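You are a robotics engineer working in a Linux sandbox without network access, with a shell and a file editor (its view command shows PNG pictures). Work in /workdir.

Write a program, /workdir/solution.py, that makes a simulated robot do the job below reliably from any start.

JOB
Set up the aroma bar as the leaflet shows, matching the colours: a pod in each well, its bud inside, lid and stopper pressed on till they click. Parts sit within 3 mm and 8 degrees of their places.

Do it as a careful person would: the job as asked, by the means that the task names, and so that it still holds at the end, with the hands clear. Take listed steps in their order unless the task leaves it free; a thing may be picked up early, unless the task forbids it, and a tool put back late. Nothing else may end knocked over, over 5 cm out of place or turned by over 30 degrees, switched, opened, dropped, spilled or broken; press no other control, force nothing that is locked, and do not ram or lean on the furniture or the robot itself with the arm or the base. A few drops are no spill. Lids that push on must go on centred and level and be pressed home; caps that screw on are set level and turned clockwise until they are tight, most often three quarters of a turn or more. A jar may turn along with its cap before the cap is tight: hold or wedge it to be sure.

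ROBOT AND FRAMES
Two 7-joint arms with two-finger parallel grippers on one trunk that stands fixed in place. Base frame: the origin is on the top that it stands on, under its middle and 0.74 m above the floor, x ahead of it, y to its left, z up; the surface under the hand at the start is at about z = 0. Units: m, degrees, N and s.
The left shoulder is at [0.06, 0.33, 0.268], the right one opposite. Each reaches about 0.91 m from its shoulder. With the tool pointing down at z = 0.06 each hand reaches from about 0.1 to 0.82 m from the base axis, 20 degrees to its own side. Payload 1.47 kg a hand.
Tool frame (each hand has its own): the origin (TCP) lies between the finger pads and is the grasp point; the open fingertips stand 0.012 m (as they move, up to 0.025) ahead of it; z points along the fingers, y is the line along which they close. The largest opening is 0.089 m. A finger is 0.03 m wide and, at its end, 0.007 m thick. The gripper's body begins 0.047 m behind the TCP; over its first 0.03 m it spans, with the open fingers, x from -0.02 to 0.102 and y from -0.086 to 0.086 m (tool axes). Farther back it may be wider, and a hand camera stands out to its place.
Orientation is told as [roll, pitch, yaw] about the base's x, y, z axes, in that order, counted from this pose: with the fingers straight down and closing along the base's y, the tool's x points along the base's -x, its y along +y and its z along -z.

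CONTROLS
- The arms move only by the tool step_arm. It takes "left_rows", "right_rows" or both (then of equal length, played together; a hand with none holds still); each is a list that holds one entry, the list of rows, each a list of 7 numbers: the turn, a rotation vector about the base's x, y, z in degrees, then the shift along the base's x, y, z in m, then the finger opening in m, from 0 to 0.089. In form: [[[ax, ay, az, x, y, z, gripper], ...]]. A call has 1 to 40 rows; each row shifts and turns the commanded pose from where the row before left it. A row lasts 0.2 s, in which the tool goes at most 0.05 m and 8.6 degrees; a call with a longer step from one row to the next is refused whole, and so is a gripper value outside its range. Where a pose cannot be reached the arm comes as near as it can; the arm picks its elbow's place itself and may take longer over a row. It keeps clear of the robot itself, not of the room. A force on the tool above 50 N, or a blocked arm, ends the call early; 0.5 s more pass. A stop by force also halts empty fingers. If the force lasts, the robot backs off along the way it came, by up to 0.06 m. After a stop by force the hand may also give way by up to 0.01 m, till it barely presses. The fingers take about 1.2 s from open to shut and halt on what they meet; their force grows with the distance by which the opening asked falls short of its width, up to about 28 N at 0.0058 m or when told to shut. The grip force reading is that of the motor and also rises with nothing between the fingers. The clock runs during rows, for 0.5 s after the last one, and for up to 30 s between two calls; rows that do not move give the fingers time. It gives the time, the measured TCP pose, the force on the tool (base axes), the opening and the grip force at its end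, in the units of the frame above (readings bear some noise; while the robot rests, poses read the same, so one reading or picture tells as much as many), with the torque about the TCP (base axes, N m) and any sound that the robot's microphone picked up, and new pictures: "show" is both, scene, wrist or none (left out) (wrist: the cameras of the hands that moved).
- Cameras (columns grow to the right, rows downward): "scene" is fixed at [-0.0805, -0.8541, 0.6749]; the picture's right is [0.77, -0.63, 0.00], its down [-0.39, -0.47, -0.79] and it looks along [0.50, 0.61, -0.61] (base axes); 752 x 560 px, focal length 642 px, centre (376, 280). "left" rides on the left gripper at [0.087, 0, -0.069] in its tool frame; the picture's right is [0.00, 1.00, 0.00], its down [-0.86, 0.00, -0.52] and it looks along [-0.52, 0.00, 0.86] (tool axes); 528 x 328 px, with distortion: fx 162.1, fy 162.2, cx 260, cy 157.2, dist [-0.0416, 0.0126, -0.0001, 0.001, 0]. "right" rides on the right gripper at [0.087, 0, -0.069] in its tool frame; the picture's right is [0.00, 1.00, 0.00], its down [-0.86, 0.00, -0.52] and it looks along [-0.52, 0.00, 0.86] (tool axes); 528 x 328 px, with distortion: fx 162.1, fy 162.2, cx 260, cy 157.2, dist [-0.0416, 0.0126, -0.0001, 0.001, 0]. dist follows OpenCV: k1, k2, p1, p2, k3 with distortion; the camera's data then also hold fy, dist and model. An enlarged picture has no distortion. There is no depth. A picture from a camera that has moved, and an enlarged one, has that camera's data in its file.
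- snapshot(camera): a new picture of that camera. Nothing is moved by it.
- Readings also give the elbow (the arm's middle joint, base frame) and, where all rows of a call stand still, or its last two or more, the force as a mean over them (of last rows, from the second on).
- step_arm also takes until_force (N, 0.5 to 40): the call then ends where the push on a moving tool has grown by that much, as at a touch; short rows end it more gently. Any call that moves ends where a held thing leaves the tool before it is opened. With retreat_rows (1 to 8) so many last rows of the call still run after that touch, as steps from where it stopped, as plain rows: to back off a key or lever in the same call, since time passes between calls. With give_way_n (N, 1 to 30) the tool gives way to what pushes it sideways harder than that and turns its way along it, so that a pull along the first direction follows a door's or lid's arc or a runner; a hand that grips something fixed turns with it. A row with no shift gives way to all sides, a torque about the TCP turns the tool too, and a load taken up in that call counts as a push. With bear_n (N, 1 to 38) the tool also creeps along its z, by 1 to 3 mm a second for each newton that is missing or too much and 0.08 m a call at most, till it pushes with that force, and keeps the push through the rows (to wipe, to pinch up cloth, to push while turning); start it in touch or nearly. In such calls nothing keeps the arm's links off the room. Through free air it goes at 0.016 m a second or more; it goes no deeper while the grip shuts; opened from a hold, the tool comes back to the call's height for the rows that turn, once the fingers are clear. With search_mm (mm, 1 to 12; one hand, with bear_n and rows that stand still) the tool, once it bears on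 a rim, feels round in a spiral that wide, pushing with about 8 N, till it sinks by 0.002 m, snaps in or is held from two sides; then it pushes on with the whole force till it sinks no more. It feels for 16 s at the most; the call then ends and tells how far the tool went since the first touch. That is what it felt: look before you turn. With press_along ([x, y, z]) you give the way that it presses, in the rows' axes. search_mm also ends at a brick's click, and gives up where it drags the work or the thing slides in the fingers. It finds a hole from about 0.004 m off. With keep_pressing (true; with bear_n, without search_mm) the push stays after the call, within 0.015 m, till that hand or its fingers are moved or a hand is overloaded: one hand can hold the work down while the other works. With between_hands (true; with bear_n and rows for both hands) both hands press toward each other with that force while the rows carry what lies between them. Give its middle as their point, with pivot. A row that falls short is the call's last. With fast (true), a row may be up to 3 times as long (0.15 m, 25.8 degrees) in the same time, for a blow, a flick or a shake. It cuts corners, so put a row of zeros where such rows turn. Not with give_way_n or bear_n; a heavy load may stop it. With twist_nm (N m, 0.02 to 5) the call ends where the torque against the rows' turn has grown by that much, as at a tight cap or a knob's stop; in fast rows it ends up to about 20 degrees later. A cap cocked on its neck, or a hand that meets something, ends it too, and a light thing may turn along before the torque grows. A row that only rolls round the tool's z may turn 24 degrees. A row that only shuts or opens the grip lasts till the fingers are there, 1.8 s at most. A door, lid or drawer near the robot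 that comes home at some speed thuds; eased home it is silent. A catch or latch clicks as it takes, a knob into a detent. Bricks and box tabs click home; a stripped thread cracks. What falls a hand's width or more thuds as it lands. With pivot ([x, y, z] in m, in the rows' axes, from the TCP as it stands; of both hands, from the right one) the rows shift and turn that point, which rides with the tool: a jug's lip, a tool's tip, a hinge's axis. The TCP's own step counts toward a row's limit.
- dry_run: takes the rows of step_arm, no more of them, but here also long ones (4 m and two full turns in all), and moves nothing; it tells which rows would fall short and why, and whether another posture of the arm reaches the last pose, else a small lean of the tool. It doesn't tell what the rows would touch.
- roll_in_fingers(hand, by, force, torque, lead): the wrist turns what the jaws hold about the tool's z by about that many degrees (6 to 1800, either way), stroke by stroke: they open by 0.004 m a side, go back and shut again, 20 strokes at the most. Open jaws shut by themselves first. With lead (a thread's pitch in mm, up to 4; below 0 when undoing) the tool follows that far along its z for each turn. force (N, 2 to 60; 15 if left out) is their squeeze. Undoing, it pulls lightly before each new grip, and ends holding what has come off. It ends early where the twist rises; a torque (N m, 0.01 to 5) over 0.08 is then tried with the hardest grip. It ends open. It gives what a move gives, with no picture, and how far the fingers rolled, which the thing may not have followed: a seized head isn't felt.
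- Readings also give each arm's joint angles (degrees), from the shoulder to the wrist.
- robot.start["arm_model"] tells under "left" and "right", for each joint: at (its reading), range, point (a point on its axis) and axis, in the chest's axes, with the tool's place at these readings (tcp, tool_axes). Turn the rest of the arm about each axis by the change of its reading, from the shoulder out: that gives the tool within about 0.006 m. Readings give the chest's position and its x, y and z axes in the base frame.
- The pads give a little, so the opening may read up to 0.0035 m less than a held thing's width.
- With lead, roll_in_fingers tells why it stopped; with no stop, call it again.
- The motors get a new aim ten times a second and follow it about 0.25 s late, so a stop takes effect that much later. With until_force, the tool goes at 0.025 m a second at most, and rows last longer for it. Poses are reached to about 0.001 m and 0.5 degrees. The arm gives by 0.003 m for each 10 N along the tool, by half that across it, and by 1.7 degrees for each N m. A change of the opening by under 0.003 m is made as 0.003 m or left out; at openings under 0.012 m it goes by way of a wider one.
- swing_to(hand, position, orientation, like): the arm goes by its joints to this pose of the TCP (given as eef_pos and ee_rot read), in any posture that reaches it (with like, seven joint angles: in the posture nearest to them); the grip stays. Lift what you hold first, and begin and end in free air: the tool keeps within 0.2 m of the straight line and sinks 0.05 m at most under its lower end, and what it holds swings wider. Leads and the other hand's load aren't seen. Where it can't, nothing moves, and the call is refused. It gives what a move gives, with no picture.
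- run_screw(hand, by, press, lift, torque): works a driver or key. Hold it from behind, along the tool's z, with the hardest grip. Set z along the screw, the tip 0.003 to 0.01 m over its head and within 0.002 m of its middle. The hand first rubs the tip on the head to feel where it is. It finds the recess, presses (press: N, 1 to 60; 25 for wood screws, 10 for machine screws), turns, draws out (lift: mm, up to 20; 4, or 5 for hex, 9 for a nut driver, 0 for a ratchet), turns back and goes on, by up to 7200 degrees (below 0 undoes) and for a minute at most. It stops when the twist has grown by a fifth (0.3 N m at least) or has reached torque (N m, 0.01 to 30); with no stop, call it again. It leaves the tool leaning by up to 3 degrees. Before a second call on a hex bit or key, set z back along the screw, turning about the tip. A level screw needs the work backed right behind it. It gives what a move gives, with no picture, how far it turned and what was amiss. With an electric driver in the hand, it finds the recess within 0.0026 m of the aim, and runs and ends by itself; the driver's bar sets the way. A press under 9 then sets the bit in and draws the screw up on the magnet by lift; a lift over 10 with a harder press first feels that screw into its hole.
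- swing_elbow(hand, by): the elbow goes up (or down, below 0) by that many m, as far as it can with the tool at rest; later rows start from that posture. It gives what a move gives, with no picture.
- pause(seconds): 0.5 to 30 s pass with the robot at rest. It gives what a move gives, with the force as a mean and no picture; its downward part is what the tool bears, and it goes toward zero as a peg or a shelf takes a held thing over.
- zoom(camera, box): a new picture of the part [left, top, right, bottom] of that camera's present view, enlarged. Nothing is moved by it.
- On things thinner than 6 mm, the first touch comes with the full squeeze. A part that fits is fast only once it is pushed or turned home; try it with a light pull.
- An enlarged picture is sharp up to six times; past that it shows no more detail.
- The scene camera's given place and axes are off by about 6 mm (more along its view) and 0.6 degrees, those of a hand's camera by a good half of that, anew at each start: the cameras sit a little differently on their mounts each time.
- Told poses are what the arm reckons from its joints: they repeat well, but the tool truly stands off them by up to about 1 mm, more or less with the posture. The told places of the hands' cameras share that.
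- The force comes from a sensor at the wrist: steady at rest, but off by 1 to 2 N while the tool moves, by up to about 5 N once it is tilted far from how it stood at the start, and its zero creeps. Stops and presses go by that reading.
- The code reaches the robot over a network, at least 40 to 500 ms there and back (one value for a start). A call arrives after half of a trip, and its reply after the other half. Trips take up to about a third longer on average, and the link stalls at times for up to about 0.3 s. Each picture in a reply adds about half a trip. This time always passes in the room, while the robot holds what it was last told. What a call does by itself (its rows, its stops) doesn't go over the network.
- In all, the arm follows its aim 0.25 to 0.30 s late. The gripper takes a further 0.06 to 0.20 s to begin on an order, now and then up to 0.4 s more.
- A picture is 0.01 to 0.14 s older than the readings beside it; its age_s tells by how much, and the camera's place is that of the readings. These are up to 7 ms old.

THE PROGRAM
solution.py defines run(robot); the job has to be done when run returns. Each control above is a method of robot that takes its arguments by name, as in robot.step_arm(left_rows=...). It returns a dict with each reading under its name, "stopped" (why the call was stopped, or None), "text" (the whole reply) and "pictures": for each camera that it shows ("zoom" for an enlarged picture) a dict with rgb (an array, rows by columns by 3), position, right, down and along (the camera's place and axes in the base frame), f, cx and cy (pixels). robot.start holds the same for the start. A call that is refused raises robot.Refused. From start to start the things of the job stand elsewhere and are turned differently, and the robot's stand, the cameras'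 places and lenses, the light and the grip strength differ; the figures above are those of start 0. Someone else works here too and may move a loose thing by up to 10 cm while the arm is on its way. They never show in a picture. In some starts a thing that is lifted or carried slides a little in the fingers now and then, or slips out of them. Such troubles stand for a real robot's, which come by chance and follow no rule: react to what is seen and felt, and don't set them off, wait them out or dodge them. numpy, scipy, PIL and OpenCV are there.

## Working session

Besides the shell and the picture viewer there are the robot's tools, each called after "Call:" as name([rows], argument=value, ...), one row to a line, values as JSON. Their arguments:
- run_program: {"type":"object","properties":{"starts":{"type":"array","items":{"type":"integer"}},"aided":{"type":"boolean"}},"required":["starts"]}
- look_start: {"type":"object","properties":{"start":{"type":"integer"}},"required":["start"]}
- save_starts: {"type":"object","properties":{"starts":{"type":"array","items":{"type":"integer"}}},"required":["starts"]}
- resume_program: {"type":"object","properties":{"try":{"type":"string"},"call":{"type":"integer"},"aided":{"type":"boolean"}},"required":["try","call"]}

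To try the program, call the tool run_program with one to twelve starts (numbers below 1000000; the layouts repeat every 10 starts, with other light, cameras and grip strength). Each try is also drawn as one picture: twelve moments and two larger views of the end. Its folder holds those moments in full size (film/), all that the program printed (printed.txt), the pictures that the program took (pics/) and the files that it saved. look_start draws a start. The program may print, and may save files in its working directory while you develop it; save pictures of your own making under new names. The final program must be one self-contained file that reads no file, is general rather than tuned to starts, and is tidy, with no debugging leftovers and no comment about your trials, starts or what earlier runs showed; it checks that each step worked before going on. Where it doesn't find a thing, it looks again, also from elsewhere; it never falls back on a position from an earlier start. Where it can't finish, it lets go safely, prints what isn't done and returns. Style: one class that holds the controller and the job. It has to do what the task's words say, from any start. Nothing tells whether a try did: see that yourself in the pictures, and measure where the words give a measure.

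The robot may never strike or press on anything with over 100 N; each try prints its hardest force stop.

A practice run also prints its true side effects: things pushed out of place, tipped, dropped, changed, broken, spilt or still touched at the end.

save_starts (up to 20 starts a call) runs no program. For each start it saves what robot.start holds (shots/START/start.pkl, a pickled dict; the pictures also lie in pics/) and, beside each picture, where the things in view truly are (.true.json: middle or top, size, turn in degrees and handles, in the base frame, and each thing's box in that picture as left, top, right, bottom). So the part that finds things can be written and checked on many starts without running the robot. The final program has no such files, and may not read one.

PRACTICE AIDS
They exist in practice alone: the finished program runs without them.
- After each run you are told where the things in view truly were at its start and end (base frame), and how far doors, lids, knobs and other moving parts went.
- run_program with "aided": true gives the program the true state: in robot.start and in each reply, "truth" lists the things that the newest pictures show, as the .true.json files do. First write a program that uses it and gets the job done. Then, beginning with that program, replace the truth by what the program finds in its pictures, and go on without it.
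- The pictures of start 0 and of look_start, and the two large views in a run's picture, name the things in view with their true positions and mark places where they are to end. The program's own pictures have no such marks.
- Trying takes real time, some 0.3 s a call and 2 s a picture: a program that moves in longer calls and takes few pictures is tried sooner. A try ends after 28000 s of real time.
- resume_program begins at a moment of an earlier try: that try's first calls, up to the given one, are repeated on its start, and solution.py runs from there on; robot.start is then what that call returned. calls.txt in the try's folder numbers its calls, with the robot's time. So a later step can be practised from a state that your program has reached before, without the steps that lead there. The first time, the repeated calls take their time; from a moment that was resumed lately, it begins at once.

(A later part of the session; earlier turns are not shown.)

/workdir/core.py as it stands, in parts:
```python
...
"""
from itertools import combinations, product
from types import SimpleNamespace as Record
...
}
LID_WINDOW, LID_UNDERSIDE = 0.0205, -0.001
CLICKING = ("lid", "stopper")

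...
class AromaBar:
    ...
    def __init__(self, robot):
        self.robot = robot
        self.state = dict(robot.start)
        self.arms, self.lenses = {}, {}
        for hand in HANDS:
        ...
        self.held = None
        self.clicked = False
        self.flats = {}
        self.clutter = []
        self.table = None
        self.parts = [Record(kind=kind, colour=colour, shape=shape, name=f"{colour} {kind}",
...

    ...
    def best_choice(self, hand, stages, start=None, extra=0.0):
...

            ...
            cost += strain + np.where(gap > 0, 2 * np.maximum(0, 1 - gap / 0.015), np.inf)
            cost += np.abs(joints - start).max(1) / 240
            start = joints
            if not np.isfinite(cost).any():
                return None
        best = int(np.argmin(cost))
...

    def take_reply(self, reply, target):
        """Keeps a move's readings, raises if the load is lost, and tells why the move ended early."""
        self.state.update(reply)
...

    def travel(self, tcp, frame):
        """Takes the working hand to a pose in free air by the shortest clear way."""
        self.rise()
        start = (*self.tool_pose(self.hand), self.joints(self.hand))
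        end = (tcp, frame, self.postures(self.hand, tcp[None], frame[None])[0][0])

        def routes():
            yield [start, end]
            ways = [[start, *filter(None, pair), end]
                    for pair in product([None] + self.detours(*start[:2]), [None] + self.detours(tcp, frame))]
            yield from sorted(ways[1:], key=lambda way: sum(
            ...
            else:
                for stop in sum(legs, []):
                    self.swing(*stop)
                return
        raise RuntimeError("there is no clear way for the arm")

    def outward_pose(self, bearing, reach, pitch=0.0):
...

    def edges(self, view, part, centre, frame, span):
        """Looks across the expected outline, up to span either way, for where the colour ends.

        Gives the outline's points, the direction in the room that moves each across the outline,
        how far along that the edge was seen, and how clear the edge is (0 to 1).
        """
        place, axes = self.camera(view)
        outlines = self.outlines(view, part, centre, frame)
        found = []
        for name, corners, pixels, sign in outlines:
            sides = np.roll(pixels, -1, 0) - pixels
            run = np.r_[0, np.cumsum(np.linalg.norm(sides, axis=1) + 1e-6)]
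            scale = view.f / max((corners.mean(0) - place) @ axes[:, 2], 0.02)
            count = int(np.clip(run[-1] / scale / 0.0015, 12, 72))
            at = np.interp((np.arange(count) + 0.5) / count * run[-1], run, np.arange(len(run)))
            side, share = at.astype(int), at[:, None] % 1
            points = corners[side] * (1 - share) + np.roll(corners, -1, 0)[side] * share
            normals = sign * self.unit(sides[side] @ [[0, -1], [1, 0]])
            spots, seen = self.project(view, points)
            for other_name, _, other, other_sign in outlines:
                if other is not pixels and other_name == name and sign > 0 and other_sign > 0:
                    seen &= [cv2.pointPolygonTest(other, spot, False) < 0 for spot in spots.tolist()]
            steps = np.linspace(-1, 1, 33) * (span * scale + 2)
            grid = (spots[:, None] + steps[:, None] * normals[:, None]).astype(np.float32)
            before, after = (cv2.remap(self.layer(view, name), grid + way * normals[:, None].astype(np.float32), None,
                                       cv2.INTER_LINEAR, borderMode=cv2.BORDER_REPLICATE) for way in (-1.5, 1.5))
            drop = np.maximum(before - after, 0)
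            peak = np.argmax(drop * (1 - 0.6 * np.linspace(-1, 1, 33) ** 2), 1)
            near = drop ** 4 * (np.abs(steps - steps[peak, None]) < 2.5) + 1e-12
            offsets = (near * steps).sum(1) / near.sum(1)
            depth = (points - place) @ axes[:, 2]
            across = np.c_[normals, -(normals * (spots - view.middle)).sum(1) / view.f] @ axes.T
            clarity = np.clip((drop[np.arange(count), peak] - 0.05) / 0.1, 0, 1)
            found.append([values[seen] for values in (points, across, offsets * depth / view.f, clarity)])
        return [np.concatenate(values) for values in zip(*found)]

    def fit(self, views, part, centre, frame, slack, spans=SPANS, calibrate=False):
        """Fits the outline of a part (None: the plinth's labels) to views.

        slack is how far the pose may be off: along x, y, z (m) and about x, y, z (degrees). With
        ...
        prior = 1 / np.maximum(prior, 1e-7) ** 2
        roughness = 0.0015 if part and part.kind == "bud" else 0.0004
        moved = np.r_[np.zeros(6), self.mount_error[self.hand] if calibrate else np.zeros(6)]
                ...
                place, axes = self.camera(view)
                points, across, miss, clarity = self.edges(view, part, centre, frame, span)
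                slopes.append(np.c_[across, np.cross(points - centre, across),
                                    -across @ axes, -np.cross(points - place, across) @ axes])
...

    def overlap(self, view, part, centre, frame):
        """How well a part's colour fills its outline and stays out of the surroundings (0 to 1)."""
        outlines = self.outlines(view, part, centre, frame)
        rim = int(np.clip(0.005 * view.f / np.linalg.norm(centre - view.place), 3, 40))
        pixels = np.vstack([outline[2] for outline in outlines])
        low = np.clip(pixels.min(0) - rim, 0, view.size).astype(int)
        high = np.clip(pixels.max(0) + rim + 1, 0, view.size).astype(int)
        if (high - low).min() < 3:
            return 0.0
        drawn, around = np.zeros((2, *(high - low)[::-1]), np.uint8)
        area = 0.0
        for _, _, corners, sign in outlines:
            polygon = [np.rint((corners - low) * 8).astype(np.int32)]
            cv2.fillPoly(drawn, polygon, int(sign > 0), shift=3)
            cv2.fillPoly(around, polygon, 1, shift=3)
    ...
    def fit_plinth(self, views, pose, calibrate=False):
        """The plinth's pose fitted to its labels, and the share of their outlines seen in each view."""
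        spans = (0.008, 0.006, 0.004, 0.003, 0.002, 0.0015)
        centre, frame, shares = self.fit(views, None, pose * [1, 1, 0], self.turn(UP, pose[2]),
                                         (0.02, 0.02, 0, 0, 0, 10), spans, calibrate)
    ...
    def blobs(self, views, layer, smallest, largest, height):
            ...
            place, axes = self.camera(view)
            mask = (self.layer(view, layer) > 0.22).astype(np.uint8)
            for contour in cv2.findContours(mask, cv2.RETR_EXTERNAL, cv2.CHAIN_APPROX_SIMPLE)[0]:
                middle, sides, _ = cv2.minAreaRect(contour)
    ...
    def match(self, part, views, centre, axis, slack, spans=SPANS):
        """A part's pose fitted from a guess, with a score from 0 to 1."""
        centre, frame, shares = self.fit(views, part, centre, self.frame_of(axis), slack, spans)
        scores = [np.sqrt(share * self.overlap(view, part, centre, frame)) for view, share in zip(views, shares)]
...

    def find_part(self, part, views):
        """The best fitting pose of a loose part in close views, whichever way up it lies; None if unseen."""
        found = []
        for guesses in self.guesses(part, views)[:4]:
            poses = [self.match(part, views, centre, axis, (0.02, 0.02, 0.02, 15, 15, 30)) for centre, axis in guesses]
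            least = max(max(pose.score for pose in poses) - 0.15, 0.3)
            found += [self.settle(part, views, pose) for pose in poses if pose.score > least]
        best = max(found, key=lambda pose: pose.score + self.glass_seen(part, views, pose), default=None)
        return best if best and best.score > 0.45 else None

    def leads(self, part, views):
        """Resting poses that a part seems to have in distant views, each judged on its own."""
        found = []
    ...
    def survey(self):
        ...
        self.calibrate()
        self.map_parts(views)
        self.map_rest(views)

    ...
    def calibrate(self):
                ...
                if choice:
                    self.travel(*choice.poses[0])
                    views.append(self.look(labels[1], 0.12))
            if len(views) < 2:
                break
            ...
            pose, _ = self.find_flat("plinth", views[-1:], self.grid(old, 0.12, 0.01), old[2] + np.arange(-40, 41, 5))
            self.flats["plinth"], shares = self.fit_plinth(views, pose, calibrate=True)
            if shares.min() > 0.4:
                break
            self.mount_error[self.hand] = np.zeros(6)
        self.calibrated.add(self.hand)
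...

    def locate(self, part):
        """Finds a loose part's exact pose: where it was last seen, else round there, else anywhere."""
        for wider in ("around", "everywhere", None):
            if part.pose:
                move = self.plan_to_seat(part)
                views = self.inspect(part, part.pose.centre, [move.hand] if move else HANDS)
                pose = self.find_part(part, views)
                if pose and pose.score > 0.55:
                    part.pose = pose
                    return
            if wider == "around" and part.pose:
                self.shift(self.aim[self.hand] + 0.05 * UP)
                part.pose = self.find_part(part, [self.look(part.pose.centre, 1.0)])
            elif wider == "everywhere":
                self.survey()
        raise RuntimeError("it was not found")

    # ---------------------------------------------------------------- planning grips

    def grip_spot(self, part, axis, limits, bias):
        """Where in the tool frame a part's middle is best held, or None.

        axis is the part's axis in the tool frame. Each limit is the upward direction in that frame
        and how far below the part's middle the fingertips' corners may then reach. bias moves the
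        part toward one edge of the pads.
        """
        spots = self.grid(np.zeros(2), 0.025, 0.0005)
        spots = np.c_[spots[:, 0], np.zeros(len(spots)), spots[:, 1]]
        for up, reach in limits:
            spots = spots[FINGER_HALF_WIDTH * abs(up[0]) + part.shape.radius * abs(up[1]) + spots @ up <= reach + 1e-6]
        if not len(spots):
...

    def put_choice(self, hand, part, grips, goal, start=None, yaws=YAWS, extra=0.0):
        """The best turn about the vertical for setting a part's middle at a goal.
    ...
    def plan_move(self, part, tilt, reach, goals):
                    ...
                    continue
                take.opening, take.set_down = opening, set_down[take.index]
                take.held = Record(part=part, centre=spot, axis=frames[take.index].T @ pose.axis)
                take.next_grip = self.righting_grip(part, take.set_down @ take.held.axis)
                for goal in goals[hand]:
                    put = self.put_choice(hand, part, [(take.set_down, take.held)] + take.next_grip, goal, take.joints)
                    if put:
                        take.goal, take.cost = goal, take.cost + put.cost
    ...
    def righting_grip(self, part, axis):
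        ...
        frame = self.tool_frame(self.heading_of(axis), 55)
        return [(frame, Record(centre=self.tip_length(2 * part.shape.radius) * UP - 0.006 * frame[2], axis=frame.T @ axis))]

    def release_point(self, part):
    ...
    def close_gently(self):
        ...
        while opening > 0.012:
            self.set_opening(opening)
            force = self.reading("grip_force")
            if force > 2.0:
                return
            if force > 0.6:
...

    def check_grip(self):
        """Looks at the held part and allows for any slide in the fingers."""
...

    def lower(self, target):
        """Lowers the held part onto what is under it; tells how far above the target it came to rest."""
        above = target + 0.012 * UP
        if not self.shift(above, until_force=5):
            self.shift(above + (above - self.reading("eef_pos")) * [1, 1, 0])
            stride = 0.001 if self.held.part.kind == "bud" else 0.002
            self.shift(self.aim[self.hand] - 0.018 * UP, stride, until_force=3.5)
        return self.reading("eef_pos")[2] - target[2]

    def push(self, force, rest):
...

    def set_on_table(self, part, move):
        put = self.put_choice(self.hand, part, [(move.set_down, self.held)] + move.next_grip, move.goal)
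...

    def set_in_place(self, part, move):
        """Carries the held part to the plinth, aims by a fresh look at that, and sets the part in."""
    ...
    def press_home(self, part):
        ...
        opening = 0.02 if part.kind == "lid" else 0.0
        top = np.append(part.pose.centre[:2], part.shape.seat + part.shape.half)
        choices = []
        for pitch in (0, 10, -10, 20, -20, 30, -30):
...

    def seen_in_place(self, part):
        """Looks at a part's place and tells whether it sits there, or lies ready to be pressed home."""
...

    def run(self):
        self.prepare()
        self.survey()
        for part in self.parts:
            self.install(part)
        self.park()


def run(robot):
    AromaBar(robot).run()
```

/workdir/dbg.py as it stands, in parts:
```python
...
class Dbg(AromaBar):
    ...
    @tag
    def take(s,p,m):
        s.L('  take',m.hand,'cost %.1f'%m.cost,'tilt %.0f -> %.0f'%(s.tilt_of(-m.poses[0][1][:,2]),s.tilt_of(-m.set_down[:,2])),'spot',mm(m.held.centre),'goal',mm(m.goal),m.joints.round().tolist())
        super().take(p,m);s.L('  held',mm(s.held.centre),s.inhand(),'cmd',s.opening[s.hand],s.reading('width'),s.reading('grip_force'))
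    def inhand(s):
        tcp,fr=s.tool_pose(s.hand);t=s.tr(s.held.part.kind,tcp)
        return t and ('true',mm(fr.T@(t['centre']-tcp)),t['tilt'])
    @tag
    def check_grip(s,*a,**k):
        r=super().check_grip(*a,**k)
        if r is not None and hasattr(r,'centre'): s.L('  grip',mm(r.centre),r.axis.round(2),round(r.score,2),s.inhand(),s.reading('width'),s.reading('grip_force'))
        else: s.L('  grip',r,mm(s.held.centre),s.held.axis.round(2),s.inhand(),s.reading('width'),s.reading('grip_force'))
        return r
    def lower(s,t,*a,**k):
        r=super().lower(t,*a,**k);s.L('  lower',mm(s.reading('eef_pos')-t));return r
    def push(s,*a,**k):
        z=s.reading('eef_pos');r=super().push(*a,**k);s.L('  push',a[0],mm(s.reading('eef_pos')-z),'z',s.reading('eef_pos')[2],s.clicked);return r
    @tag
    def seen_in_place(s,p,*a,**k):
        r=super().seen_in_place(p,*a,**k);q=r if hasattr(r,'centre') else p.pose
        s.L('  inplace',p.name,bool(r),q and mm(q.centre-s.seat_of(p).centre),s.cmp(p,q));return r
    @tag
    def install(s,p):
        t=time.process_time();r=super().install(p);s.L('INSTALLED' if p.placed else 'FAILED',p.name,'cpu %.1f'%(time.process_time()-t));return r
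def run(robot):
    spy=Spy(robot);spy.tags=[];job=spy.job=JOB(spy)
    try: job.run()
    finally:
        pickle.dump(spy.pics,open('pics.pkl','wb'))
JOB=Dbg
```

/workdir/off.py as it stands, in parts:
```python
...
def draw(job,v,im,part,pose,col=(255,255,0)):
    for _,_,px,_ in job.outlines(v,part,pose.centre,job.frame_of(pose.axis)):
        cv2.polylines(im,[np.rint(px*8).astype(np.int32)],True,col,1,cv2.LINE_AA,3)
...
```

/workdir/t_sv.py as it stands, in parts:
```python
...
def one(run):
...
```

View /workdir/v/o.png

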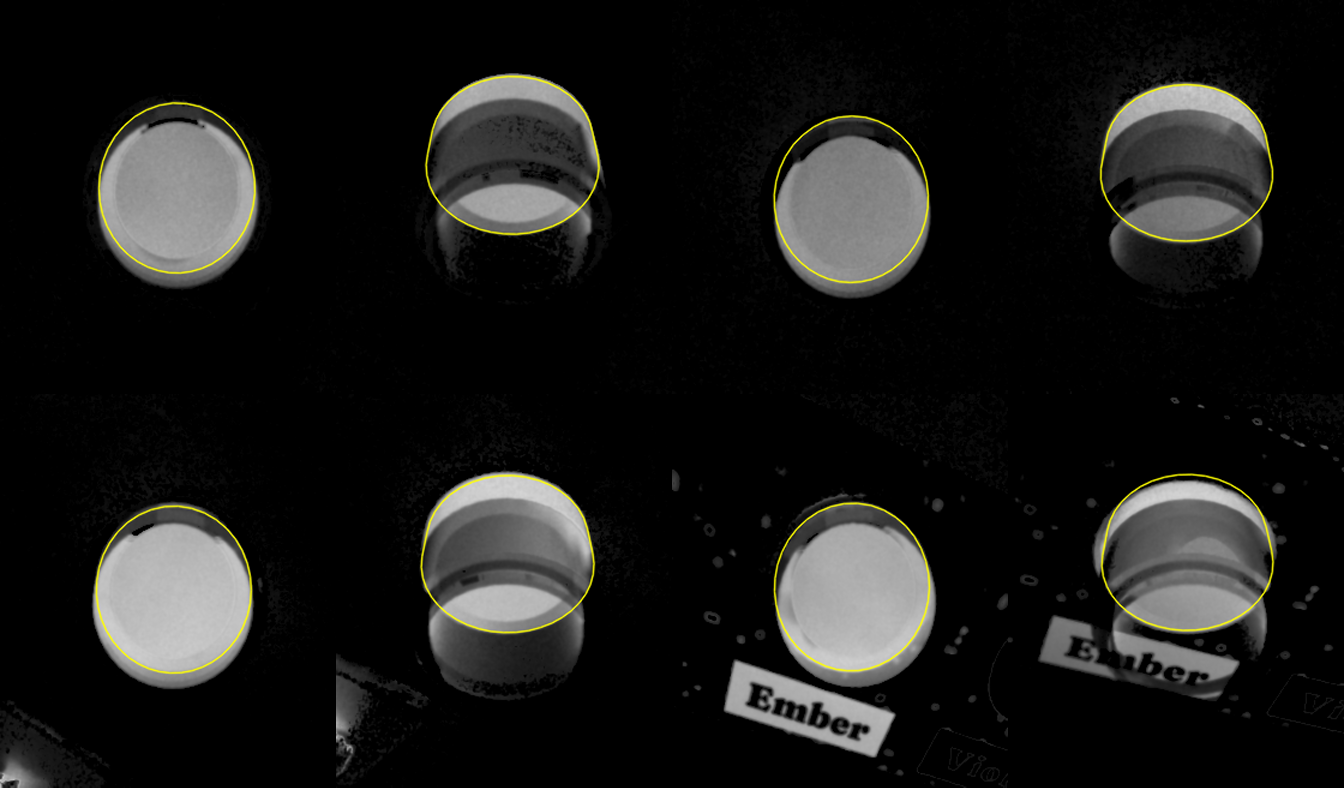

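```bash
cd /workdir && cp core.py core_v1.py && python3 - <<'E'
from ed import *
method('pieces','''
    def pieces(self, part, eye):
        """Convex pieces that, painted in turn, show a part's colour to an eye at this place in its frame.

        Each is its points, how much of the colour behind shows through it, and how much it adds.
        """
        if part.kind == "label":
            corners = np.array([(x, y, 0) for x, y in product((-1, 1), repeat=2)]) * [*LABEL_HALF, 0]
            return [(corners + [WELLS[part.colour], LABEL_Y, PLINTH_TOP], 0, 1)]
        pieces = [(self.rings(profile), 0, 1) for profile in part.shape.outline]
        if part.kind == "lid":
            pieces.append((self.rings([(LID_WINDOW, part.shape.half if eye[2] > 0 else LID_UNDERSIDE)]), 0.1, 0))
        if part.kind == "pod" and eye[2] > POD_GLASS[0][1]:
            pieces.append((self.rings(POD_GLASS), 0.4, 0))
            if eye[2] > part.shape.half:
                mirrored = 0.7 * self.unit(eye)[2] ** 4
                pieces.append((self.rings([(POD_BORE, part.shape.half)]), (1 - mirrored) / 0.4, mirrored))
        return pieces
''')
method('outlines','''
    def paint(self, view, part, centre, frame):
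        """How a part should look: a patch of the picture, its corner, and each piece's outline (room, picture)."""
        eye = (view.place - centre) @ frame
        pieces, outlines = self.pieces(part, eye), []
        for points, _, _ in pieces:
            points = points @ frame.T + centre
            pixels = self.project(view, points)[0].astype(np.float32)
            hull = cv2.convexHull(pixels, returnPoints=False)[:, 0]
            outlines.append((points[hull], pixels[hull]))
        rim = int(np.clip(0.005 * view.f / np.linalg.norm(eye), 3, 40))
        pixels = np.vstack([pixels for _, pixels in outlines])
        low = np.clip(pixels.min(0) - rim, 0, view.size - 1).astype(int)
        high = np.clip(pixels.max(0) + rim + 1, low + 1, view.size).astype(int)
        patch = np.zeros((high - low)[::-1], np.float32)
        for (_, kept, added), (_, pixels) in zip(pieces, outlines):
            polygon = np.rint((pixels - low) * 8).astype(np.int32)
            inside = cv2.fillConvexPoly(np.zeros(patch.shape, np.uint8), polygon, 1, shift=3) > 0
            patch[inside] = patch[inside] * kept + added
        return Record(patch=patch, low=low, high=high, rim=rim, outlines=outlines)

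    @staticmethod
    def drop(image, spots, normals):
        """How much an image's value falls across each spot, going along its normal."""
        before, after = (cv2.remap(image, (spots + way * normals).astype(np.float32), None, cv2.INTER_LINEAR,
                                   borderMode=cv2.BORDER_REPLICATE) for way in (-1.5, 1.5))
        return before - after
''')
method('edges','''
    def edges(self, view, part, centre, frame, span):
        """Looks across a part's expected edges, up to span either way, for where the colour changes.

        Gives points on the edges, the direction in the room that moves each across its edge, how
        far along that the edge was seen, and how clear it is (0 to 1).
        """
        place, axes = self.camera(view)
        painted = self.paint(view, part, centre, frame)
        scale = view.f / max((painted.outlines[0][0].mean(0) - place) @ axes[:, 2], 0.02)
        points, normals = [], []
        for corners, pixels in painted.outlines:
            sides = np.roll(pixels, -1, 0) - pixels
            run = np.r_[0, np.cumsum(np.linalg.norm(sides, axis=1) + 1e-6)]
            count = int(np.clip(run[-1] / scale / 0.0015, 12, 72))
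            at = np.interp((np.arange(count) + 0.5) / count * run[-1], run, np.arange(len(run)))
            side, share = at.astype(int), at[:, None] % 1
            points.append(corners[side] * (1 - share) + np.roll(corners, -1, 0)[side] * share)
            normals.append(self.unit(sides[side] @ [[0, -1], [1, 0]]))
        points, normals = np.vstack(points), np.vstack(normals)
        spots, seen = self.project(view, points)
        expected = self.drop(painted.patch, spots[:, None] - painted.low, normals[:, None])
        seen &= np.abs(expected[:, 0]) > 0.3
        normals *= np.sign(expected)
        steps = np.linspace(-1, 1, 33) * (span * scale + 2)
        drop = self.drop(self.layer(view, part.layer), spots[:, None] + steps[:, None] * normals[:, None], normals[:, None])
        drop = np.maximum(drop, 0)
        peak = np.argmax(drop * (1 - 0.6 * np.linspace(-1, 1, 33) ** 2), 1)
        near = drop ** 4 * (np.abs(steps - steps[peak, None]) < 2.5) + 1e-12
        offsets = (near * steps).sum(1) / near.sum(1) * ((points - place) @ axes[:, 2]) / view.f
        across = np.c_[normals, -(normals * (spots - view.middle)).sum(1) / view.f] @ axes.T
        clarity = np.clip((drop[np.arange(len(peak)), peak] / np.maximum(np.abs(expected[:, 0]), 0.5) - 0.05) / 0.08, 0, 1)
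        return [values[seen] for values in (points, across, offsets, clarity)]
''')
rep('''    def fit(self, views, part, centre, frame, slack, spans=SPANS, calibrate=False):
        """Fits the outline of a part (None: the plinth's labels) to views.
''','''    def fit(self, views, parts, centre, frame, slack, spans=SPANS, calibrate=False):
        """Fits the edges of parts that share one pose to views.
''')
rep('0.0015 if part and part.kind == "bud"','0.0015 if parts[0].kind == "bud"')
rep('''                points, across, miss, clarity = self.edges(view, part, centre, frame, span)
''','''                edges = [self.edges(view, part, centre, frame, span) for part in parts]
                points, across, miss, clarity = map(np.concatenate, zip(*edges))
''')
rep('self.fit(views, None, pose','self.fit(views, labels, pose')
rep('''        spans = (0.008, 0.006, 0.004, 0.003, 0.002, 0.0015)
''','''        labels = [Record(kind="label", colour=colour, layer=colour) for colour in WELLS]
        spans = (0.008, 0.006, 0.004, 0.003, 0.002, 0.0015)
''')
rep('self.fit(views, part, centre,','self.fit(views, [part], centre,')
method('overlap','''
    def overlap(self, view, part, centre, frame):
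        """How well a part's colour fills its shape and stays out of the surroundings (0 to 1)."""
        painted = self.paint(view, part, centre, frame)
        (left, top), (right, bottom), patch = painted.low, painted.high, painted.patch
        if patch.max() < 0.9:
            return 0.0
        own, kindred = (self.layer(view, name)[top:bottom, left:right] for name in (part.layer, part.colour))
        around = cv2.distanceTransform((patch == 0).astype(np.uint8), cv2.DIST_L2, 3) <= painted.rim
        full = max(np.percentile(own[patch > 0.9], 60), 0.25)
        seen = np.clip(1.4 * np.where(patch > 0, own, np.maximum(own, kindred)) / full - 0.2, 0, 1) * around
        cut_off = min(1.3 * np.count_nonzero(patch) / (cv2.contourArea(painted.outlines[0][1]) + 1), 1)
        return cut_off * np.minimum(seen, patch).sum() / np.maximum(seen, patch).sum()
''')
# blobs: a pod's veiled band must not split its patch
rep('''            mask = (self.layer(view, layer) > 0.22).astype(np.uint8)
''','''            mask = (cv2.blur(self.layer(view, layer), (3, 3)) > 0.17).astype(np.uint8)
''')
s=open('off.py').read()
s=s.replace("for _,_,px,_ in job.outlines(v,part,pose.centre,job.frame_of(pose.axis)):","for _,px in job.paint(v,part,pose.centre,job.frame_of(pose.axis)).outlines:")
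open('off.py','w').write(s)
method('find_part','''
    def find_part(self, part, views):
        """The best fitting pose of a loose part in close views, whichever way up it lies; None if unseen."""
        found = []
        resting = [(pose.centre, way * pose.axis) for pose in self.leads(part, views)[:2] for way in (1, -1)]
        for guesses in filter(None, [resting] + self.guesses(part, views)[:3]):
            poses = [self.match(part, views, centre, axis, (0.02, 0.02, 0.02, 15, 15, 30)) for centre, axis in guesses]
            least = max(max(pose.score for pose in poses) - 0.15, 0.3)
            found += [self.settle(part, views, pose) for pose in poses if pose.score > least]
        best = max(found, key=lambda pose: pose.score, default=None)
        return best if best and best.score > 0.45 else None
''')
method('glass_seen','')
E
sed -i 's/job.map_table(views)/job.map_flats(views);job.map_parts(views);job.map_rest(views)/' t_sv.py
cat > t_loc.py <<'E'
from off import *
import glob
from multiprocessing import Pool
def one(run):
    cv2.setNumThreads(1)
    job,pics=load(run);prep(job,pics);out=[];done={};ims=[]
    for a,b in zip(pics,pics[1:]):
        if a['tag']==b['tag'] and a['tag'][-1:] and a['tag'][-1].startswith('locate') and min(a['pic']['f'],b['pic']['f'])>300 and not done.get(a['tag'][-1]):
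            done[a['tag'][-1]]=1
            part=part_of(job,a['tag'][-1][7:]);sel,vs=at(job,pics,a['n'],b['n']);t0=time.process_time()
            p=job.find_part(part,vs);t=p and near((a['truth'] or [])+(b['truth'] or []),part.kind,p.centre)
            out.append(f"{part.kind[0]}{part.colour[0]} "+(f"{p.score:.2f}/{np.linalg.norm(p.centre-t['centre'])*1000 if t else -1:.1f}"+(f"/T{job.tilt_of(p.axis):.0f}" if abs(job.tilt_of(p.axis)-part.shape.tilt)>1 else '') if p else f"None@{a['n']}"))
    return run+' '+'; '.join(out)
if __name__=='__main__':
    runs=[r.split('/')[-1] for a in sys.argv[1:] for r in sorted(glob.glob(f'runs/{a}*'))]
    with Pool(2) as P:
        for o in P.imap(one,runs): print(o)
E
export OMP_NUM_THREADS=1 OPENBLAS_NUM_THREADS=1; time python3 t_loc.py 016; python3 t_sv.py | grep -v clutter | cut -c1-170
```

```text
multiprocessing.pool.RemoteTraceback: 
"""
Traceback (most recent call last):
  File "/workdir/t_loc.py", line 11, in one
    p=job.find_part(part,vs);t=p and near((a['truth'] or [])+(b['truth'] or []),part.kind,p.centre)
  File "/workdir/core.py", line 808, in find_part
    resting = [(pose.centre, way * pose.axis) for pose in self.leads(part, views)[:2] for way in (1, -1)]
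                                                          ~~~~~~~~~~^^^^^^^^^^^^^
  File "/workdir/core.py", line 827, in leads
    for view in showing if self.overlap(view, part, centre, self.frame_of(axis)) > 0.1]
                           ~~~~~~~~~~~~^^^^^^^^^^^^^^^^^^^^^^^^^^^^^^^^^^^^^^^^^
  File "/workdir/core.py", line 646, in overlap
    painted = self.paint(view, part, centre, frame)
  File "/workdir/core.py", line 551, in paint
    pieces, outlines = self.pieces(part, eye), []
                       ~~~~~~~~~~~^^^^^^^^^^^
  File "/workdir/core.py", line 541, in pieces
    if part.kind == "pod" and eye[2] > POD_GLASS[0][1]:
                                       ^^^^^^^^^
NameError: name 'POD_GLASS' is not defined
"""

The above exception was the direct cause of the following exception:

Traceback (most recent call last):
  File "/workdir/t_loc.py", line 17, in <module>
    for o in P.imap(one,runs): print(o)
             ~~~~~~^^^^^^^^^^
NameError: name 'POD_GLASS' is not defined

real	0m3.593s
user	0m2.815s
sys	0m0.665s
multiprocessing.pool.RemoteTraceback: 
"""
Traceback (most recent call last):
  File "/workdir/t_sv.py", line 10, in one
    k=len(views)//2;job.balance_colours(views[:2]);job.balance_colours(views[k:k+2]);job.map_flats(views);job.map_parts(views);job.map_rest(views);out=[f'== {run} cpu {time.process_time()-t:.0f}']
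                                                                                                          ~~~~~~~~~~~~~^^^^^^^
  File "/workdir/core.py", line 878, in map_parts
    claims = [(part, pose) for part in loose for pose in self.leads(part, views)]
                                                         ~~~~~~~~~~^^^^^^^^^^^^^
  File "/workdir/core.py", line 827, in leads
    for view in showing if self.overlap(view, part, centre, self.frame_of(axis)) > 0.1]
                           ~~~~~~~~~~~~^^^^^^^^^^^^^^^^^^^^^^^^^^^^^^^^^^^^^^^^^
  File "/workdir/core.py", line 646, in overlap
    painted = self.paint(view, part, centre, frame)
  File "/workdir/core.py", line 551, in paint
    pieces, outlines = self.pieces(part, eye), []
                       ~~~~~~~~~~~^^^^^^^^^^^
  File "/workdir/core.py", line 541, in pieces
    if part.kind == "pod" and eye[2] > POD_GLASS[0][1]:
                                       ^^^^^^^^^
NameError: name 'POD_GLASS' is not defined
"""

The above exception was the direct cause of the following exception:

Traceback (most recent call last):
  File "/workdir/t_sv.py", line 26, in <module>
    for o in P.imap(one,runs): print(o)
             ~~~~~~^^^^^^^^^^
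NameError: name 'POD_GLASS' is not defined
```

```bash
cd /workdir && python3 - <<'E'
from ed import *
rep('''LID_WINDOW, LID_UNDERSIDE = 0.0205, -0.001
''','''POD_GLASS, POD_BORE = [(0.028, -0.009), (0.028, 0.017), (0.026, 0.024)], 0.0225
LID_WINDOW, LID_UNDERSIDE = 0.0205, -0.001
''')
E
export OMP_NUM_THREADS=1 OPENBLAS_NUM_THREADS=1; time python3 t_loc.py 016 2>&1 | tail -3; python3 t_sv.py 2>&1| grep -v 'clutter\|==' | cut -c1-170 | tail -20
```

```text
016_start9 pg 0.77/0.2; po 0.81/0.6; pv 0.76/0.1; bg 0.81/1.3; bo 0.82/0.5; bv 0.81/1.2; lo 0.85/0.5; lv 0.88/0.1; sg 0.93/0.7; so 0.96/0.9; sv 0.92/0.7
    pg 6/0.71 po 5/0.69 pv 4/0.70 bg 7/0.79 bo 6/0.77 bv 6/0.78 lg 6/0.61 lo 2/0.64 lv 4/0.70 sg 6/0.79 so 4/0.82 sv 4/0.79 
    pg 6/0.69 po 3/0.67 pv 2/0.70 bg 7/0.79 bo 6/0.76 bv 5/0.72 lg 1/0.70 lo 1/0.61 lv 2/0.71 sg 3/0.81 so 6/0.80 sv 3/0.77 
    pg 2/0.71 po 3/0.73 pv 3/0.74 bg 6/0.75 bo 5/0.76 bv 7/0.69 lg 4/0.73 lo 4/0.71 lv 3/0.75 sg 3/0.82 so 4/0.78 sv 4/0.83 
    pg 4/0.66 po 1/0.63 pv 2/0.63 bg 4/0.79 bo 4/0.75 bv 4/0.76 lg 2/0.65 lo 1/0.58 lv 0/0.69 sg 1/0.81 so 3/0.77 sv 2/0.72 
    pg 1/0.67 po 3/0.66 pv 2/0.69 bg 4/0.79 bo 4/0.78 bv 4/0.74 lg 3/0.72 lo 2/0.61 lv 3/0.74 sg 2/0.72 so 2/0.79 sv 2/0.83 
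    pg 5/0.69 po 6/0.67 pv 4/0.72 bg 5/0.76 bo 6/0.74 bv 5/0.71 lg 7/0.75 lo 7/0.68 lv 2/0.72 sg 8/0.83 so 3/0.82 sv 9!!/0.83 
    pg 1/0.69 po 6/0.59 pv 3/0.70 bg 4/0.74 bo 4/0.74 bv 7/0.66 lg 3/0.73 lo 3/0.69 lv 2/0.78 sg 2/0.85 so 3/0.82 sv 2/0.83 
    pg 3/0.68 po 5/0.71 pv 1/0.66 bg 6/0.71 bo 5/0.65 bv 6/0.63 lg 5/0.74 lo 5/0.68 lv 3/0.75 sg 2/0.83 so 1/0.79 sv 2/0.83 
    pg 3/0.70 po 6/0.63 pv 6/0.71 bg 12!!/0.76 bo 8/0.74 bv 6/0.65 lg 10!!/0.70 lo 3/0.65 lv 5/0.71 sg 6/0.74 so 9!!/0.78 sv 5/0.76 
    pg 1/0.71 po 1/0.73 pv 2/0.67 bg 5/0.78 bo 4/0.75 bv 5/0.74 lg 4/0.78 lo 3/0.72 lv 3/0.79 sg 3/0.84 so 3/0.82 sv 3/0.84 
real	0m6.937s
user	0m6.227s
sys	0m0.625s
```

```bash
cd /workdir && python3 - <<'E'
from ed import *
rep('from itertools import','from contextlib import suppress\nfrom itertools import')
rep('''        self.robot = robot
''','''        self.robot = robot
        self.troubles = (RuntimeError, robot.Refused)
''')
rep('''        self.clicked = False
        self.flats = {}
''','''        self.clicked = False
        self.shunned = {hand: [] for hand in HANDS}
        self.flats = {}
''')
rep('''            cost += np.abs(joints - start).max(1) / 240
''','''            cost += np.abs(joints - start).max(1) / 240
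            for posture in self.shunned[hand]:
                cost += 2 * np.exp(-(np.abs(joints - posture).max(1) / 25) ** 2)
''')
rep('''                for stop in sum(legs, []):
                    self.swing(*stop)
                return
        raise RuntimeError("there is no clear way for the arm")
''','''                return sum(legs, [])
        raise RuntimeError("there is no clear way for the arm")

    def travel(self, tcp, frame):
        """Takes the working hand to a pose in free air; a pose that it fails to get to is shunned from then on."""
        self.rise()
        end = (tcp, frame, self.postures(self.hand, tcp[None], frame[None])[0][0])
        try:
            for stop in self.route((*self.tool_pose(self.hand), self.joints(self.hand)), end):
                self.swing(*stop)
        except self.troubles:
            self.shunned[self.hand].append(end[2])
            raise
''')
rep('''    def travel(self, tcp, frame):
        """Takes the working hand to a pose in free air by the shortest clear way."""
        self.rise()
        start = (*self.tool_pose(self.hand), self.joints(self.hand))
        end = (tcp, frame, self.postures(self.hand, tcp[None], frame[None])[0][0])

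        def routes():
''','''    def route(self, start, end):
        """The stops of the shortest clear way from one (TCP, frame, joints) to another."""
        def routes():
''')
rep('self.detours(tcp, frame))]','self.detours(*end[:2]))]')
rep('''            self.flats["plinth"], shares = self.fit_plinth(views, pose, calibrate=True)
            if shares.min() > 0.4:
                break
''','''            pose, shares = self.fit_plinth(views, pose, calibrate=True)
            if shares.min() > 0.3:
                self.flats["plinth"] = pose
                break
''')
method('inspect','''
    def inspect(self, part, hands, wide=False):
        """Two views of where a part is thought to be, one from above and one aslant."""
        angles, height, radius = ((0, 24), 0.2, 0.22) if wide else ((8, 42), 0.06, part.shape.radius + 0.03)
        for allowed in (hands, HANDS):
            choice = self.cheapest(self.viewpoints(hand, part.pose.centre, angles, height, part=part) for hand in allowed)
            if choice:
                break
        else:
            return []
        self.use(choice.hand)
        self.calibrate()
        self.rise()
        if self.opening[self.hand] < FULL_OPENING:
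            self.set_opening(FULL_OPENING)
        views = []
        for pose in choice.poses:
            self.travel(*pose)
            views.append(self.look(part.pose.centre, radius))
        return views

    def is_seated(self, part, views):
        """Whether close views show a part in its place, centred and level, or a bud inside its pod."""
        seat = self.seat_of(part)
        if part.kind == "bud":
            spots = self.rings([(radius, -0.003) for radius in np.sqrt(np.linspace(0.05, 1, 10)) * 0.016]) + seat.centre
            part.rough = np.mean(self.sample(views[0], "detail", spots) > 0.1)
            return True
        pose = self.match(part, views, seat.centre + 0.001 * UP, UP, (0.003, 0.003, 0.003, 4, 4, 0))
        part.seen = pose
        off = pose.centre - seat.centre
        return pose.score > 0.5 and np.hypot(*off[:2]) < 0.0025 and abs(off[2]) < 0.0038 and self.tilt_of(pose.axis) < 6
''')
method('locate','''
    def locate(self, part):
        """Finds a part's exact pose where it was last seen, else round there, else anywhere.

        Tells whether it sits in its place.
        """
        for search in ("around", "around", "everywhere", None):
            if part.pose:
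                near_seat = np.linalg.norm((part.pose.centre - self.seat_of(part).centre)[:2]) < 0.035
                move = None if near_seat else self.plan_to_seat(part)
                if near_seat:
                    part.pose = self.seat_of(part)
                views = self.inspect(part, [move.hand] if move else HANDS)
                if views and near_seat:
                    if self.track_plinth() > 0.004:
                        part.pose = self.seat_of(part)
                        continue
                    if self.is_seated(part, views):
                        return True
                pose = self.find_part(part, views)
                if pose:
                    part.pose = pose
                    return False
                part.ruled_out.append(part.pose.centre)
            if search == "around" and part.pose:
                self.map_parts(self.inspect(part, HANDS, wide=True), [part])
            elif search == "everywhere":
                self.survey()
        raise RuntimeError("it was not found")
''')
rep('return best if best and best.score > 0.45 else None','return best if best and best.score > 0.55 else None')
method('map_parts','''
    def map_parts(self, views, parts):
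        """Gives each of these parts the place that fits it best and that no other part fits better."""
        for part in parts:
            part.pose = None
        claims = [(part, pose) for part in parts for pose in self.leads(part, views)]
        for part, pose in sorted(claims, key=lambda claim: -claim[1].score - 10 * claim[0].shape.radius):
            taken = [(other.pose.centre, 0.85 * (other.shape.radius + part.shape.radius))
                     for other in self.parts if other.pose and other.colour == part.colour and not other.placed]
            taken += [(spot, 0.015) for spot in part.ruled_out[-4:]]
            if not part.pose and all(np.linalg.norm((pose.centre - spot)[:2]) > room for spot, room in taken):
                part.pose = pose
''')
rep('''        self.map_parts(views)
''','''        self.map_parts(views, [part for part in self.parts if not part.placed])
''')
rep('''                take.opening, take.set_down = opening, set_down[take.index]
                take.held = Record(part=part, centre=spot, axis=frames[take.index].T @ pose.axis)
                take.next_grip = self.righting_grip(part, take.set_down @ take.held.axis)
                for goal in goals[hand]:
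                    put = self.put_choice(hand, part, [(take.set_down, take.held)] + take.next_grip, goal, take.joints)
''','''                take.opening = opening
                take.grip = Record(part=part, centre=spot, axis=frames[take.index].T @ pose.axis, frame=set_down[take.index])
                for goal in goals[hand]:
                    put = self.put_choice(hand, take.grip, goal, take.joints)
''')
method('put_choice','''
    def put_choice(self, hand, grip, goal, start=None, yaws=YAWS, extra=0.0):
        """The best turn about the vertical for setting a part's middle at a goal.

        A grip is a part, its middle and axis in the tool frame, and the tool frame for setting it down.
        """
        part, stages = grip.part, []
        for grip in [grip] + self.righting_grip(part, grip.frame @ grip.axis):
            frames = self.turn(UP, yaws) @ grip.frame
            tcps = goal - frames @ grip.centre
            opening = 2 * part.shape.radius + 0.01
            balls = np.vstack([self.hand_balls(opening), self.part_balls(part, grip)])
            stages += [(self.lifted(tcps, frames, balls, 0.02), frames, opening, part),
                       (tcps + 0.004 * UP, frames, opening, part)]
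        return self.best_choice(hand, stages, start, extra)
''')
rep('''        return [(frame, Record(centre=self.tip_length(2 * part.shape.radius) * UP - 0.006 * frame[2], axis=frame.T @ axis))]
''','''        centre = self.tip_length(2 * part.shape.radius) * UP - 0.006 * frame[2]
        return [Record(part=part, centre=centre, axis=frame.T @ axis, frame=frame)]
''')
method('take','''
    def last_look(self, part, pose):
        """Makes sure, just before touching a part, that nobody has moved it."""
        views = [self.look(pose.centre, part.shape.radius + 0.025)]
        seen = self.match(part, views, pose.centre, pose.axis, (0.003, 0.003, 0, 0, 0, 0))
        if seen.score < 0.4 or np.linalg.norm(seen.centre - pose.centre) > 0.005:
            raise RuntimeError("it is no longer where it was seen")

    def take(self, part, move):
        """Picks a part up as planned."""
        self.use(move.hand)
        self.calibrate()
        hover, frame = move.poses[0]
        self.travel(hover, frame)
        self.last_look(part, part.pose)
        self.set_opening(move.opening)
        target = move.poses[-1][0]
        above = target + 2 * self.rest_height(part, part.pose.axis) * UP
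        if self.shift(above, until_force=6) or self.shift(target, 0.002 if part.kind == "bud" else 0.004, until_force=4):
            if self.reading("eef_pos")[2] > target[2] + 0.002:
                self.shunned[self.hand].append(move.joints)
                raise RuntimeError("the fingers met something on the way down")
        if part.kind == "bud":
            self.close_gently()
        else:
            self.set_opening(2 * part.shape.radius - 0.012)
        if not self.holds(part) or self.reading("width") > 2 * part.shape.radius + 0.005:
            self.set_opening(move.opening)
            self.shunned[self.hand].append(move.joints)
            raise RuntimeError("the fingers did not close on it properly")
        tcp, frame = self.tool_pose(self.hand)
        self.held, self.clicked, part.ruled_out = move.grip, False, []
        self.held.centre = frame.T @ (part.pose.centre - tcp) * [1, 0, 1]
        self.shift(hover, 0.015)
''')
method('check_grip','''
    def has_slid(self):
        """Looks at the held part; if it has slid or turned in the fingers, allows for that."""
        held, part, (tcp, frame) = self.held, self.held.part, self.tool_pose(self.hand)
        centre, axis = tcp + frame @ held.centre, frame @ held.axis
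        views = [self.look(centre, max(part.shape.radius, part.shape.half) + 0.018)]
        seen = max((self.match(part, views, centre - sunk * UP, self.turn(frame[:, 1], swung) @ axis,
                               (0.001, 0.001, 0.003, 4, 4, 0))
                    for sunk, swung in product((0, 0.007), (0, -18, 18))), key=lambda pose: pose.score)
        held.seen = Record(centre=frame.T @ (seen.centre - tcp), axis=frame.T @ seen.axis, score=seen.score)
        change = max(np.linalg.norm(seen.centre - centre), part.shape.radius * np.linalg.norm(seen.axis - axis))
        if seen.score < 0.5 or change < (0.005 if part.kind == "bud" else 0.0017):
            return False
        wanted = self.tilt_of(held.frame @ held.axis)
        held.centre, held.axis = frame.T @ (seen.centre - tcp) * [1, 0, 1], self.unit(frame.T @ seen.axis * [1, 0, 1])
        axis = held.frame @ held.axis
        held.frame = self.turn(self.frame_of(axis)[:, 1], wanted - self.tilt_of(axis)) @ held.frame
        return True
''')
method('lower','''
    def lower(self, target):
        """Lowers the held part to a target or a little beyond, until it meets what is under it."""
        above = target + 0.013 * UP
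        if not self.shift(above, until_force=5):
            self.shift(above + (above - self.reading("eef_pos")) * [1, 1, 0])
            stride = 0.001 if self.held.part.kind == "bud" else 0.002
            self.shift(self.aim[self.hand] - 0.02 * UP, stride, until_force=3.5)
''')
method('set_on_table','''
    def set_on_table(self, spots):
        """Sets the held part down on the first of these spots that the hand can reach."""
        for _ in range(3):
            height = self.rest_height(self.held.part, self.held.frame @ self.held.axis)
            puts = (self.put_choice(self.hand, self.held, np.append(spot[:2], height)) for spot in spots)
            put = next(filter(None, puts), None)
            if not put:
                raise RuntimeError("no free place can be reached")
            self.travel(*put.poses[0])
            if not self.has_slid():
                break
        self.lower(put.poses[1][0] - 0.004 * UP)
        self.let_go()

    def carry_to_seat(self, part):
        """Carries the held part over its place, aiming by fresh looks at plinth and part; gives the TCP's target."""
        for _ in range(5):
            yaws, extra = YAWS, 0.0
            if part.kind == "bud":
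                yaws = YAWS + self.flats["plinth"][2] - self.heading_of(self.held.frame @ self.held.axis)
                extra = 5.0 * (YAWS % 180 > 0)
            put = self.put_choice(self.hand, self.held, self.release_point(part), None, yaws, extra)
            if not put:
                raise RuntimeError("its place cannot be reached with this grip")
            hover, frame = put.poses[0]
            self.travel(hover, frame)
            if self.track_plinth() < 0.005 and not self.has_slid():
                target = self.release_point(part) - self.tool_pose(self.hand)[1] @ self.held.centre
                self.shift(np.append(target[:2], hover[2]))
                return target
        raise RuntimeError("it does not stay put in the fingers")
''')
method('set_in_place','''
    def set_in_place(self, part):
        """Sets the held part into its place, feeling round for that if it does not go in."""
        for offset in np.vstack([np.zeros((2, 3)), self.rings([(0.0015, 0), (0.003, 0)], 4)]):
            target = self.carry_to_seat(part) + offset
            rest = self.reading("wrist_force")
            if part.kind == "bud":
                self.shift(target, 0.002, until_force=3.5)
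            else:
                self.lower(target)
                self.push(7, rest)
            if self.reading("eef_pos")[2] < target[2] + 0.0037:
                return self.let_go()
        raise RuntimeError("it does not go in")

    def empty_hand(self):
        """After a mishap, sets down whatever is still held: on a free place, else where the hand is."""
        with suppress(*self.troubles):
            if self.held:
                self.set_on_table(self.free_spots(self.held.part, [self.hand]))
        with suppress(*self.troubles):
            if self.held:
                self.shift(self.aim[self.hand] * [1, 1, 0], until_force=4)
                self.let_go()
''')
rep('''        top = np.append(part.pose.centre[:2], part.shape.seat + part.shape.half)
''','''        top = self.seat_of(part).centre + part.shape.half * UP
''')
rep('''        self.travel(*choice.poses[0])
        self.set_opening(opening)
''','''        self.set_opening(opening)
        self.travel(*choice.poses[0])
        self.last_look(part, self.seat_of(part))
''')
method('seen_in_place','')
method('install','''
    def bring(self, part):
        """Takes a part to its place, or first to a free spot to turn it or to get a better hold."""
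        move = self.plan_to_seat(part)
        if move:
            self.take(part, move)
            self.set_in_place(part)
        else:
            move = self.plan_to_table(part)
            self.take(part, move)
            self.set_on_table([move.goal])

    # ---------------------------------------------------------------- the job

    def install(self, part):
        """Looks at a part and does what it needs, until it is seen in its place and has clicked if it should."""
        self.clicked, presses, mishaps = False, 0, 0
        for _ in range(16):
            try:
                if not self.locate(part):
                    self.bring(part)
                elif self.clicked or part.kind not in CLICKING:
                    part.placed = True
                    return
                elif presses < 3:
                    self.press_home(part)
                    presses += 1
                else:
                    print(f"The {part.name} does not click.")
                    return
            except self.troubles as trouble:
                print(f"The {part.name}: {trouble}.")
                self.empty_hand()
                mishaps += 1
                if mishaps == 8:
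                    return
                if mishaps % 3 == 0 and part.pose:
                    self.survey()
''')
method('run','''
    def run(self):
        try:
            self.prepare()
            self.survey()
            for index, part in enumerate(self.parts):
                if all(earlier.placed for earlier in self.parts[:index] if earlier.colour == part.colour):
                    self.install(part)
        except self.troubles as trouble:
            print(f"Giving up: {trouble}.")
        with suppress(*self.troubles):
            self.park()
        missing = [part.name for part in self.parts if not part.placed]
        print(f"Not done: {', '.join(missing)}." if missing else "The aroma bar is set up.")
''')
s=open('dbg.py').read()
a=s.index("    @tag\n    def take");b=s.index("def run(robot)")
s=s[:a]+'''    @tag
    def take(s,p,m):
        s.L('  take',m.hand,'cost %.1f'%m.cost,'tilt %.0f -> %.0f'%(s.tilt_of(-m.poses[0][1][:,2]),s.tilt_of(-m.grip.frame[:,2])),'spot',mm(m.grip.centre),'goal',mm(m.goal),m.joints.round().tolist())
        super().take(p,m);s.L('  held',mm(s.held.centre),s.inhand(),'cmd',s.opening[s.hand],s.reading('width'),s.reading('grip_force'))
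    def inhand(s):
        tcp,fr=s.tool_pose(s.hand);t=s.tr(s.held.part.kind,tcp)
        return t and ('true',mm(fr.T@(t['centre']-tcp)),t['tilt'])
    @tag
    def has_slid(s):
        c=s.held.centre;r=super().has_slid();q=getattr(s.held,'seen',s.held)
        s.L('  grip','SLID' if r else '',s.held.part.name,'was',mm(c),'seen',mm(q.centre),q.axis.round(2),round(getattr(q,'score',0),2),s.inhand(),s.reading('width'),s.reading('grip_force'))
        return r
    @tag
    def last_look(s,*a): return super().last_look(*a)
    def match(s,*a,**k):
        s.lastmatch=super().match(*a,**k);return s.lastmatch
    def lower(s,t,*a,**k):
        super().lower(t,*a,**k);s.L('  lower',mm(s.reading('eef_pos')-t))
    def push(s,*a,**k):
        z=s.reading('eef_pos');r=super().push(*a,**k);s.L('  push',a[0],mm(s.reading('eef_pos')-z),'z',s.reading('eef_pos')[2],s.clicked);return r
    def is_seated(s,p,*a,**k):
        r=super().is_seated(p,*a,**k);q=s.lastmatch;c=s.seat_of(p).centre
        if p.kind=='bud':
            t=s.tr('bud',c);s.L('  seated',p.name,bool(r),getattr(p,'rough',''),t and (mm(t['centre']-c),t['tilt'],t['foot_top_z']))
        else: s.L('  seated',p.name,bool(r),mm(q.centre-c),s.cmp(p,q))
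        return r
    def empty_hand(s):
        s.nbad=getattr(s,'nbad',0)+1
        if s.nbad>s.maxbad or s.robot.n>1500: raise SystemError('too many troubles')
        super().empty_hand()
    maxbad=5
    @tag
    def install(s,p):
        t=time.process_time();r=super().install(p);s.L('INSTALLED' if p.placed else 'FAILED',p.name,'cpu %.1f'%(time.process_time()-t));return r
'''+s[b:]
open('dbg.py','w').write(s)
E
python3 -c "import core" && cat core.py dbg.py > solution.py
```

```text
(no output)
```

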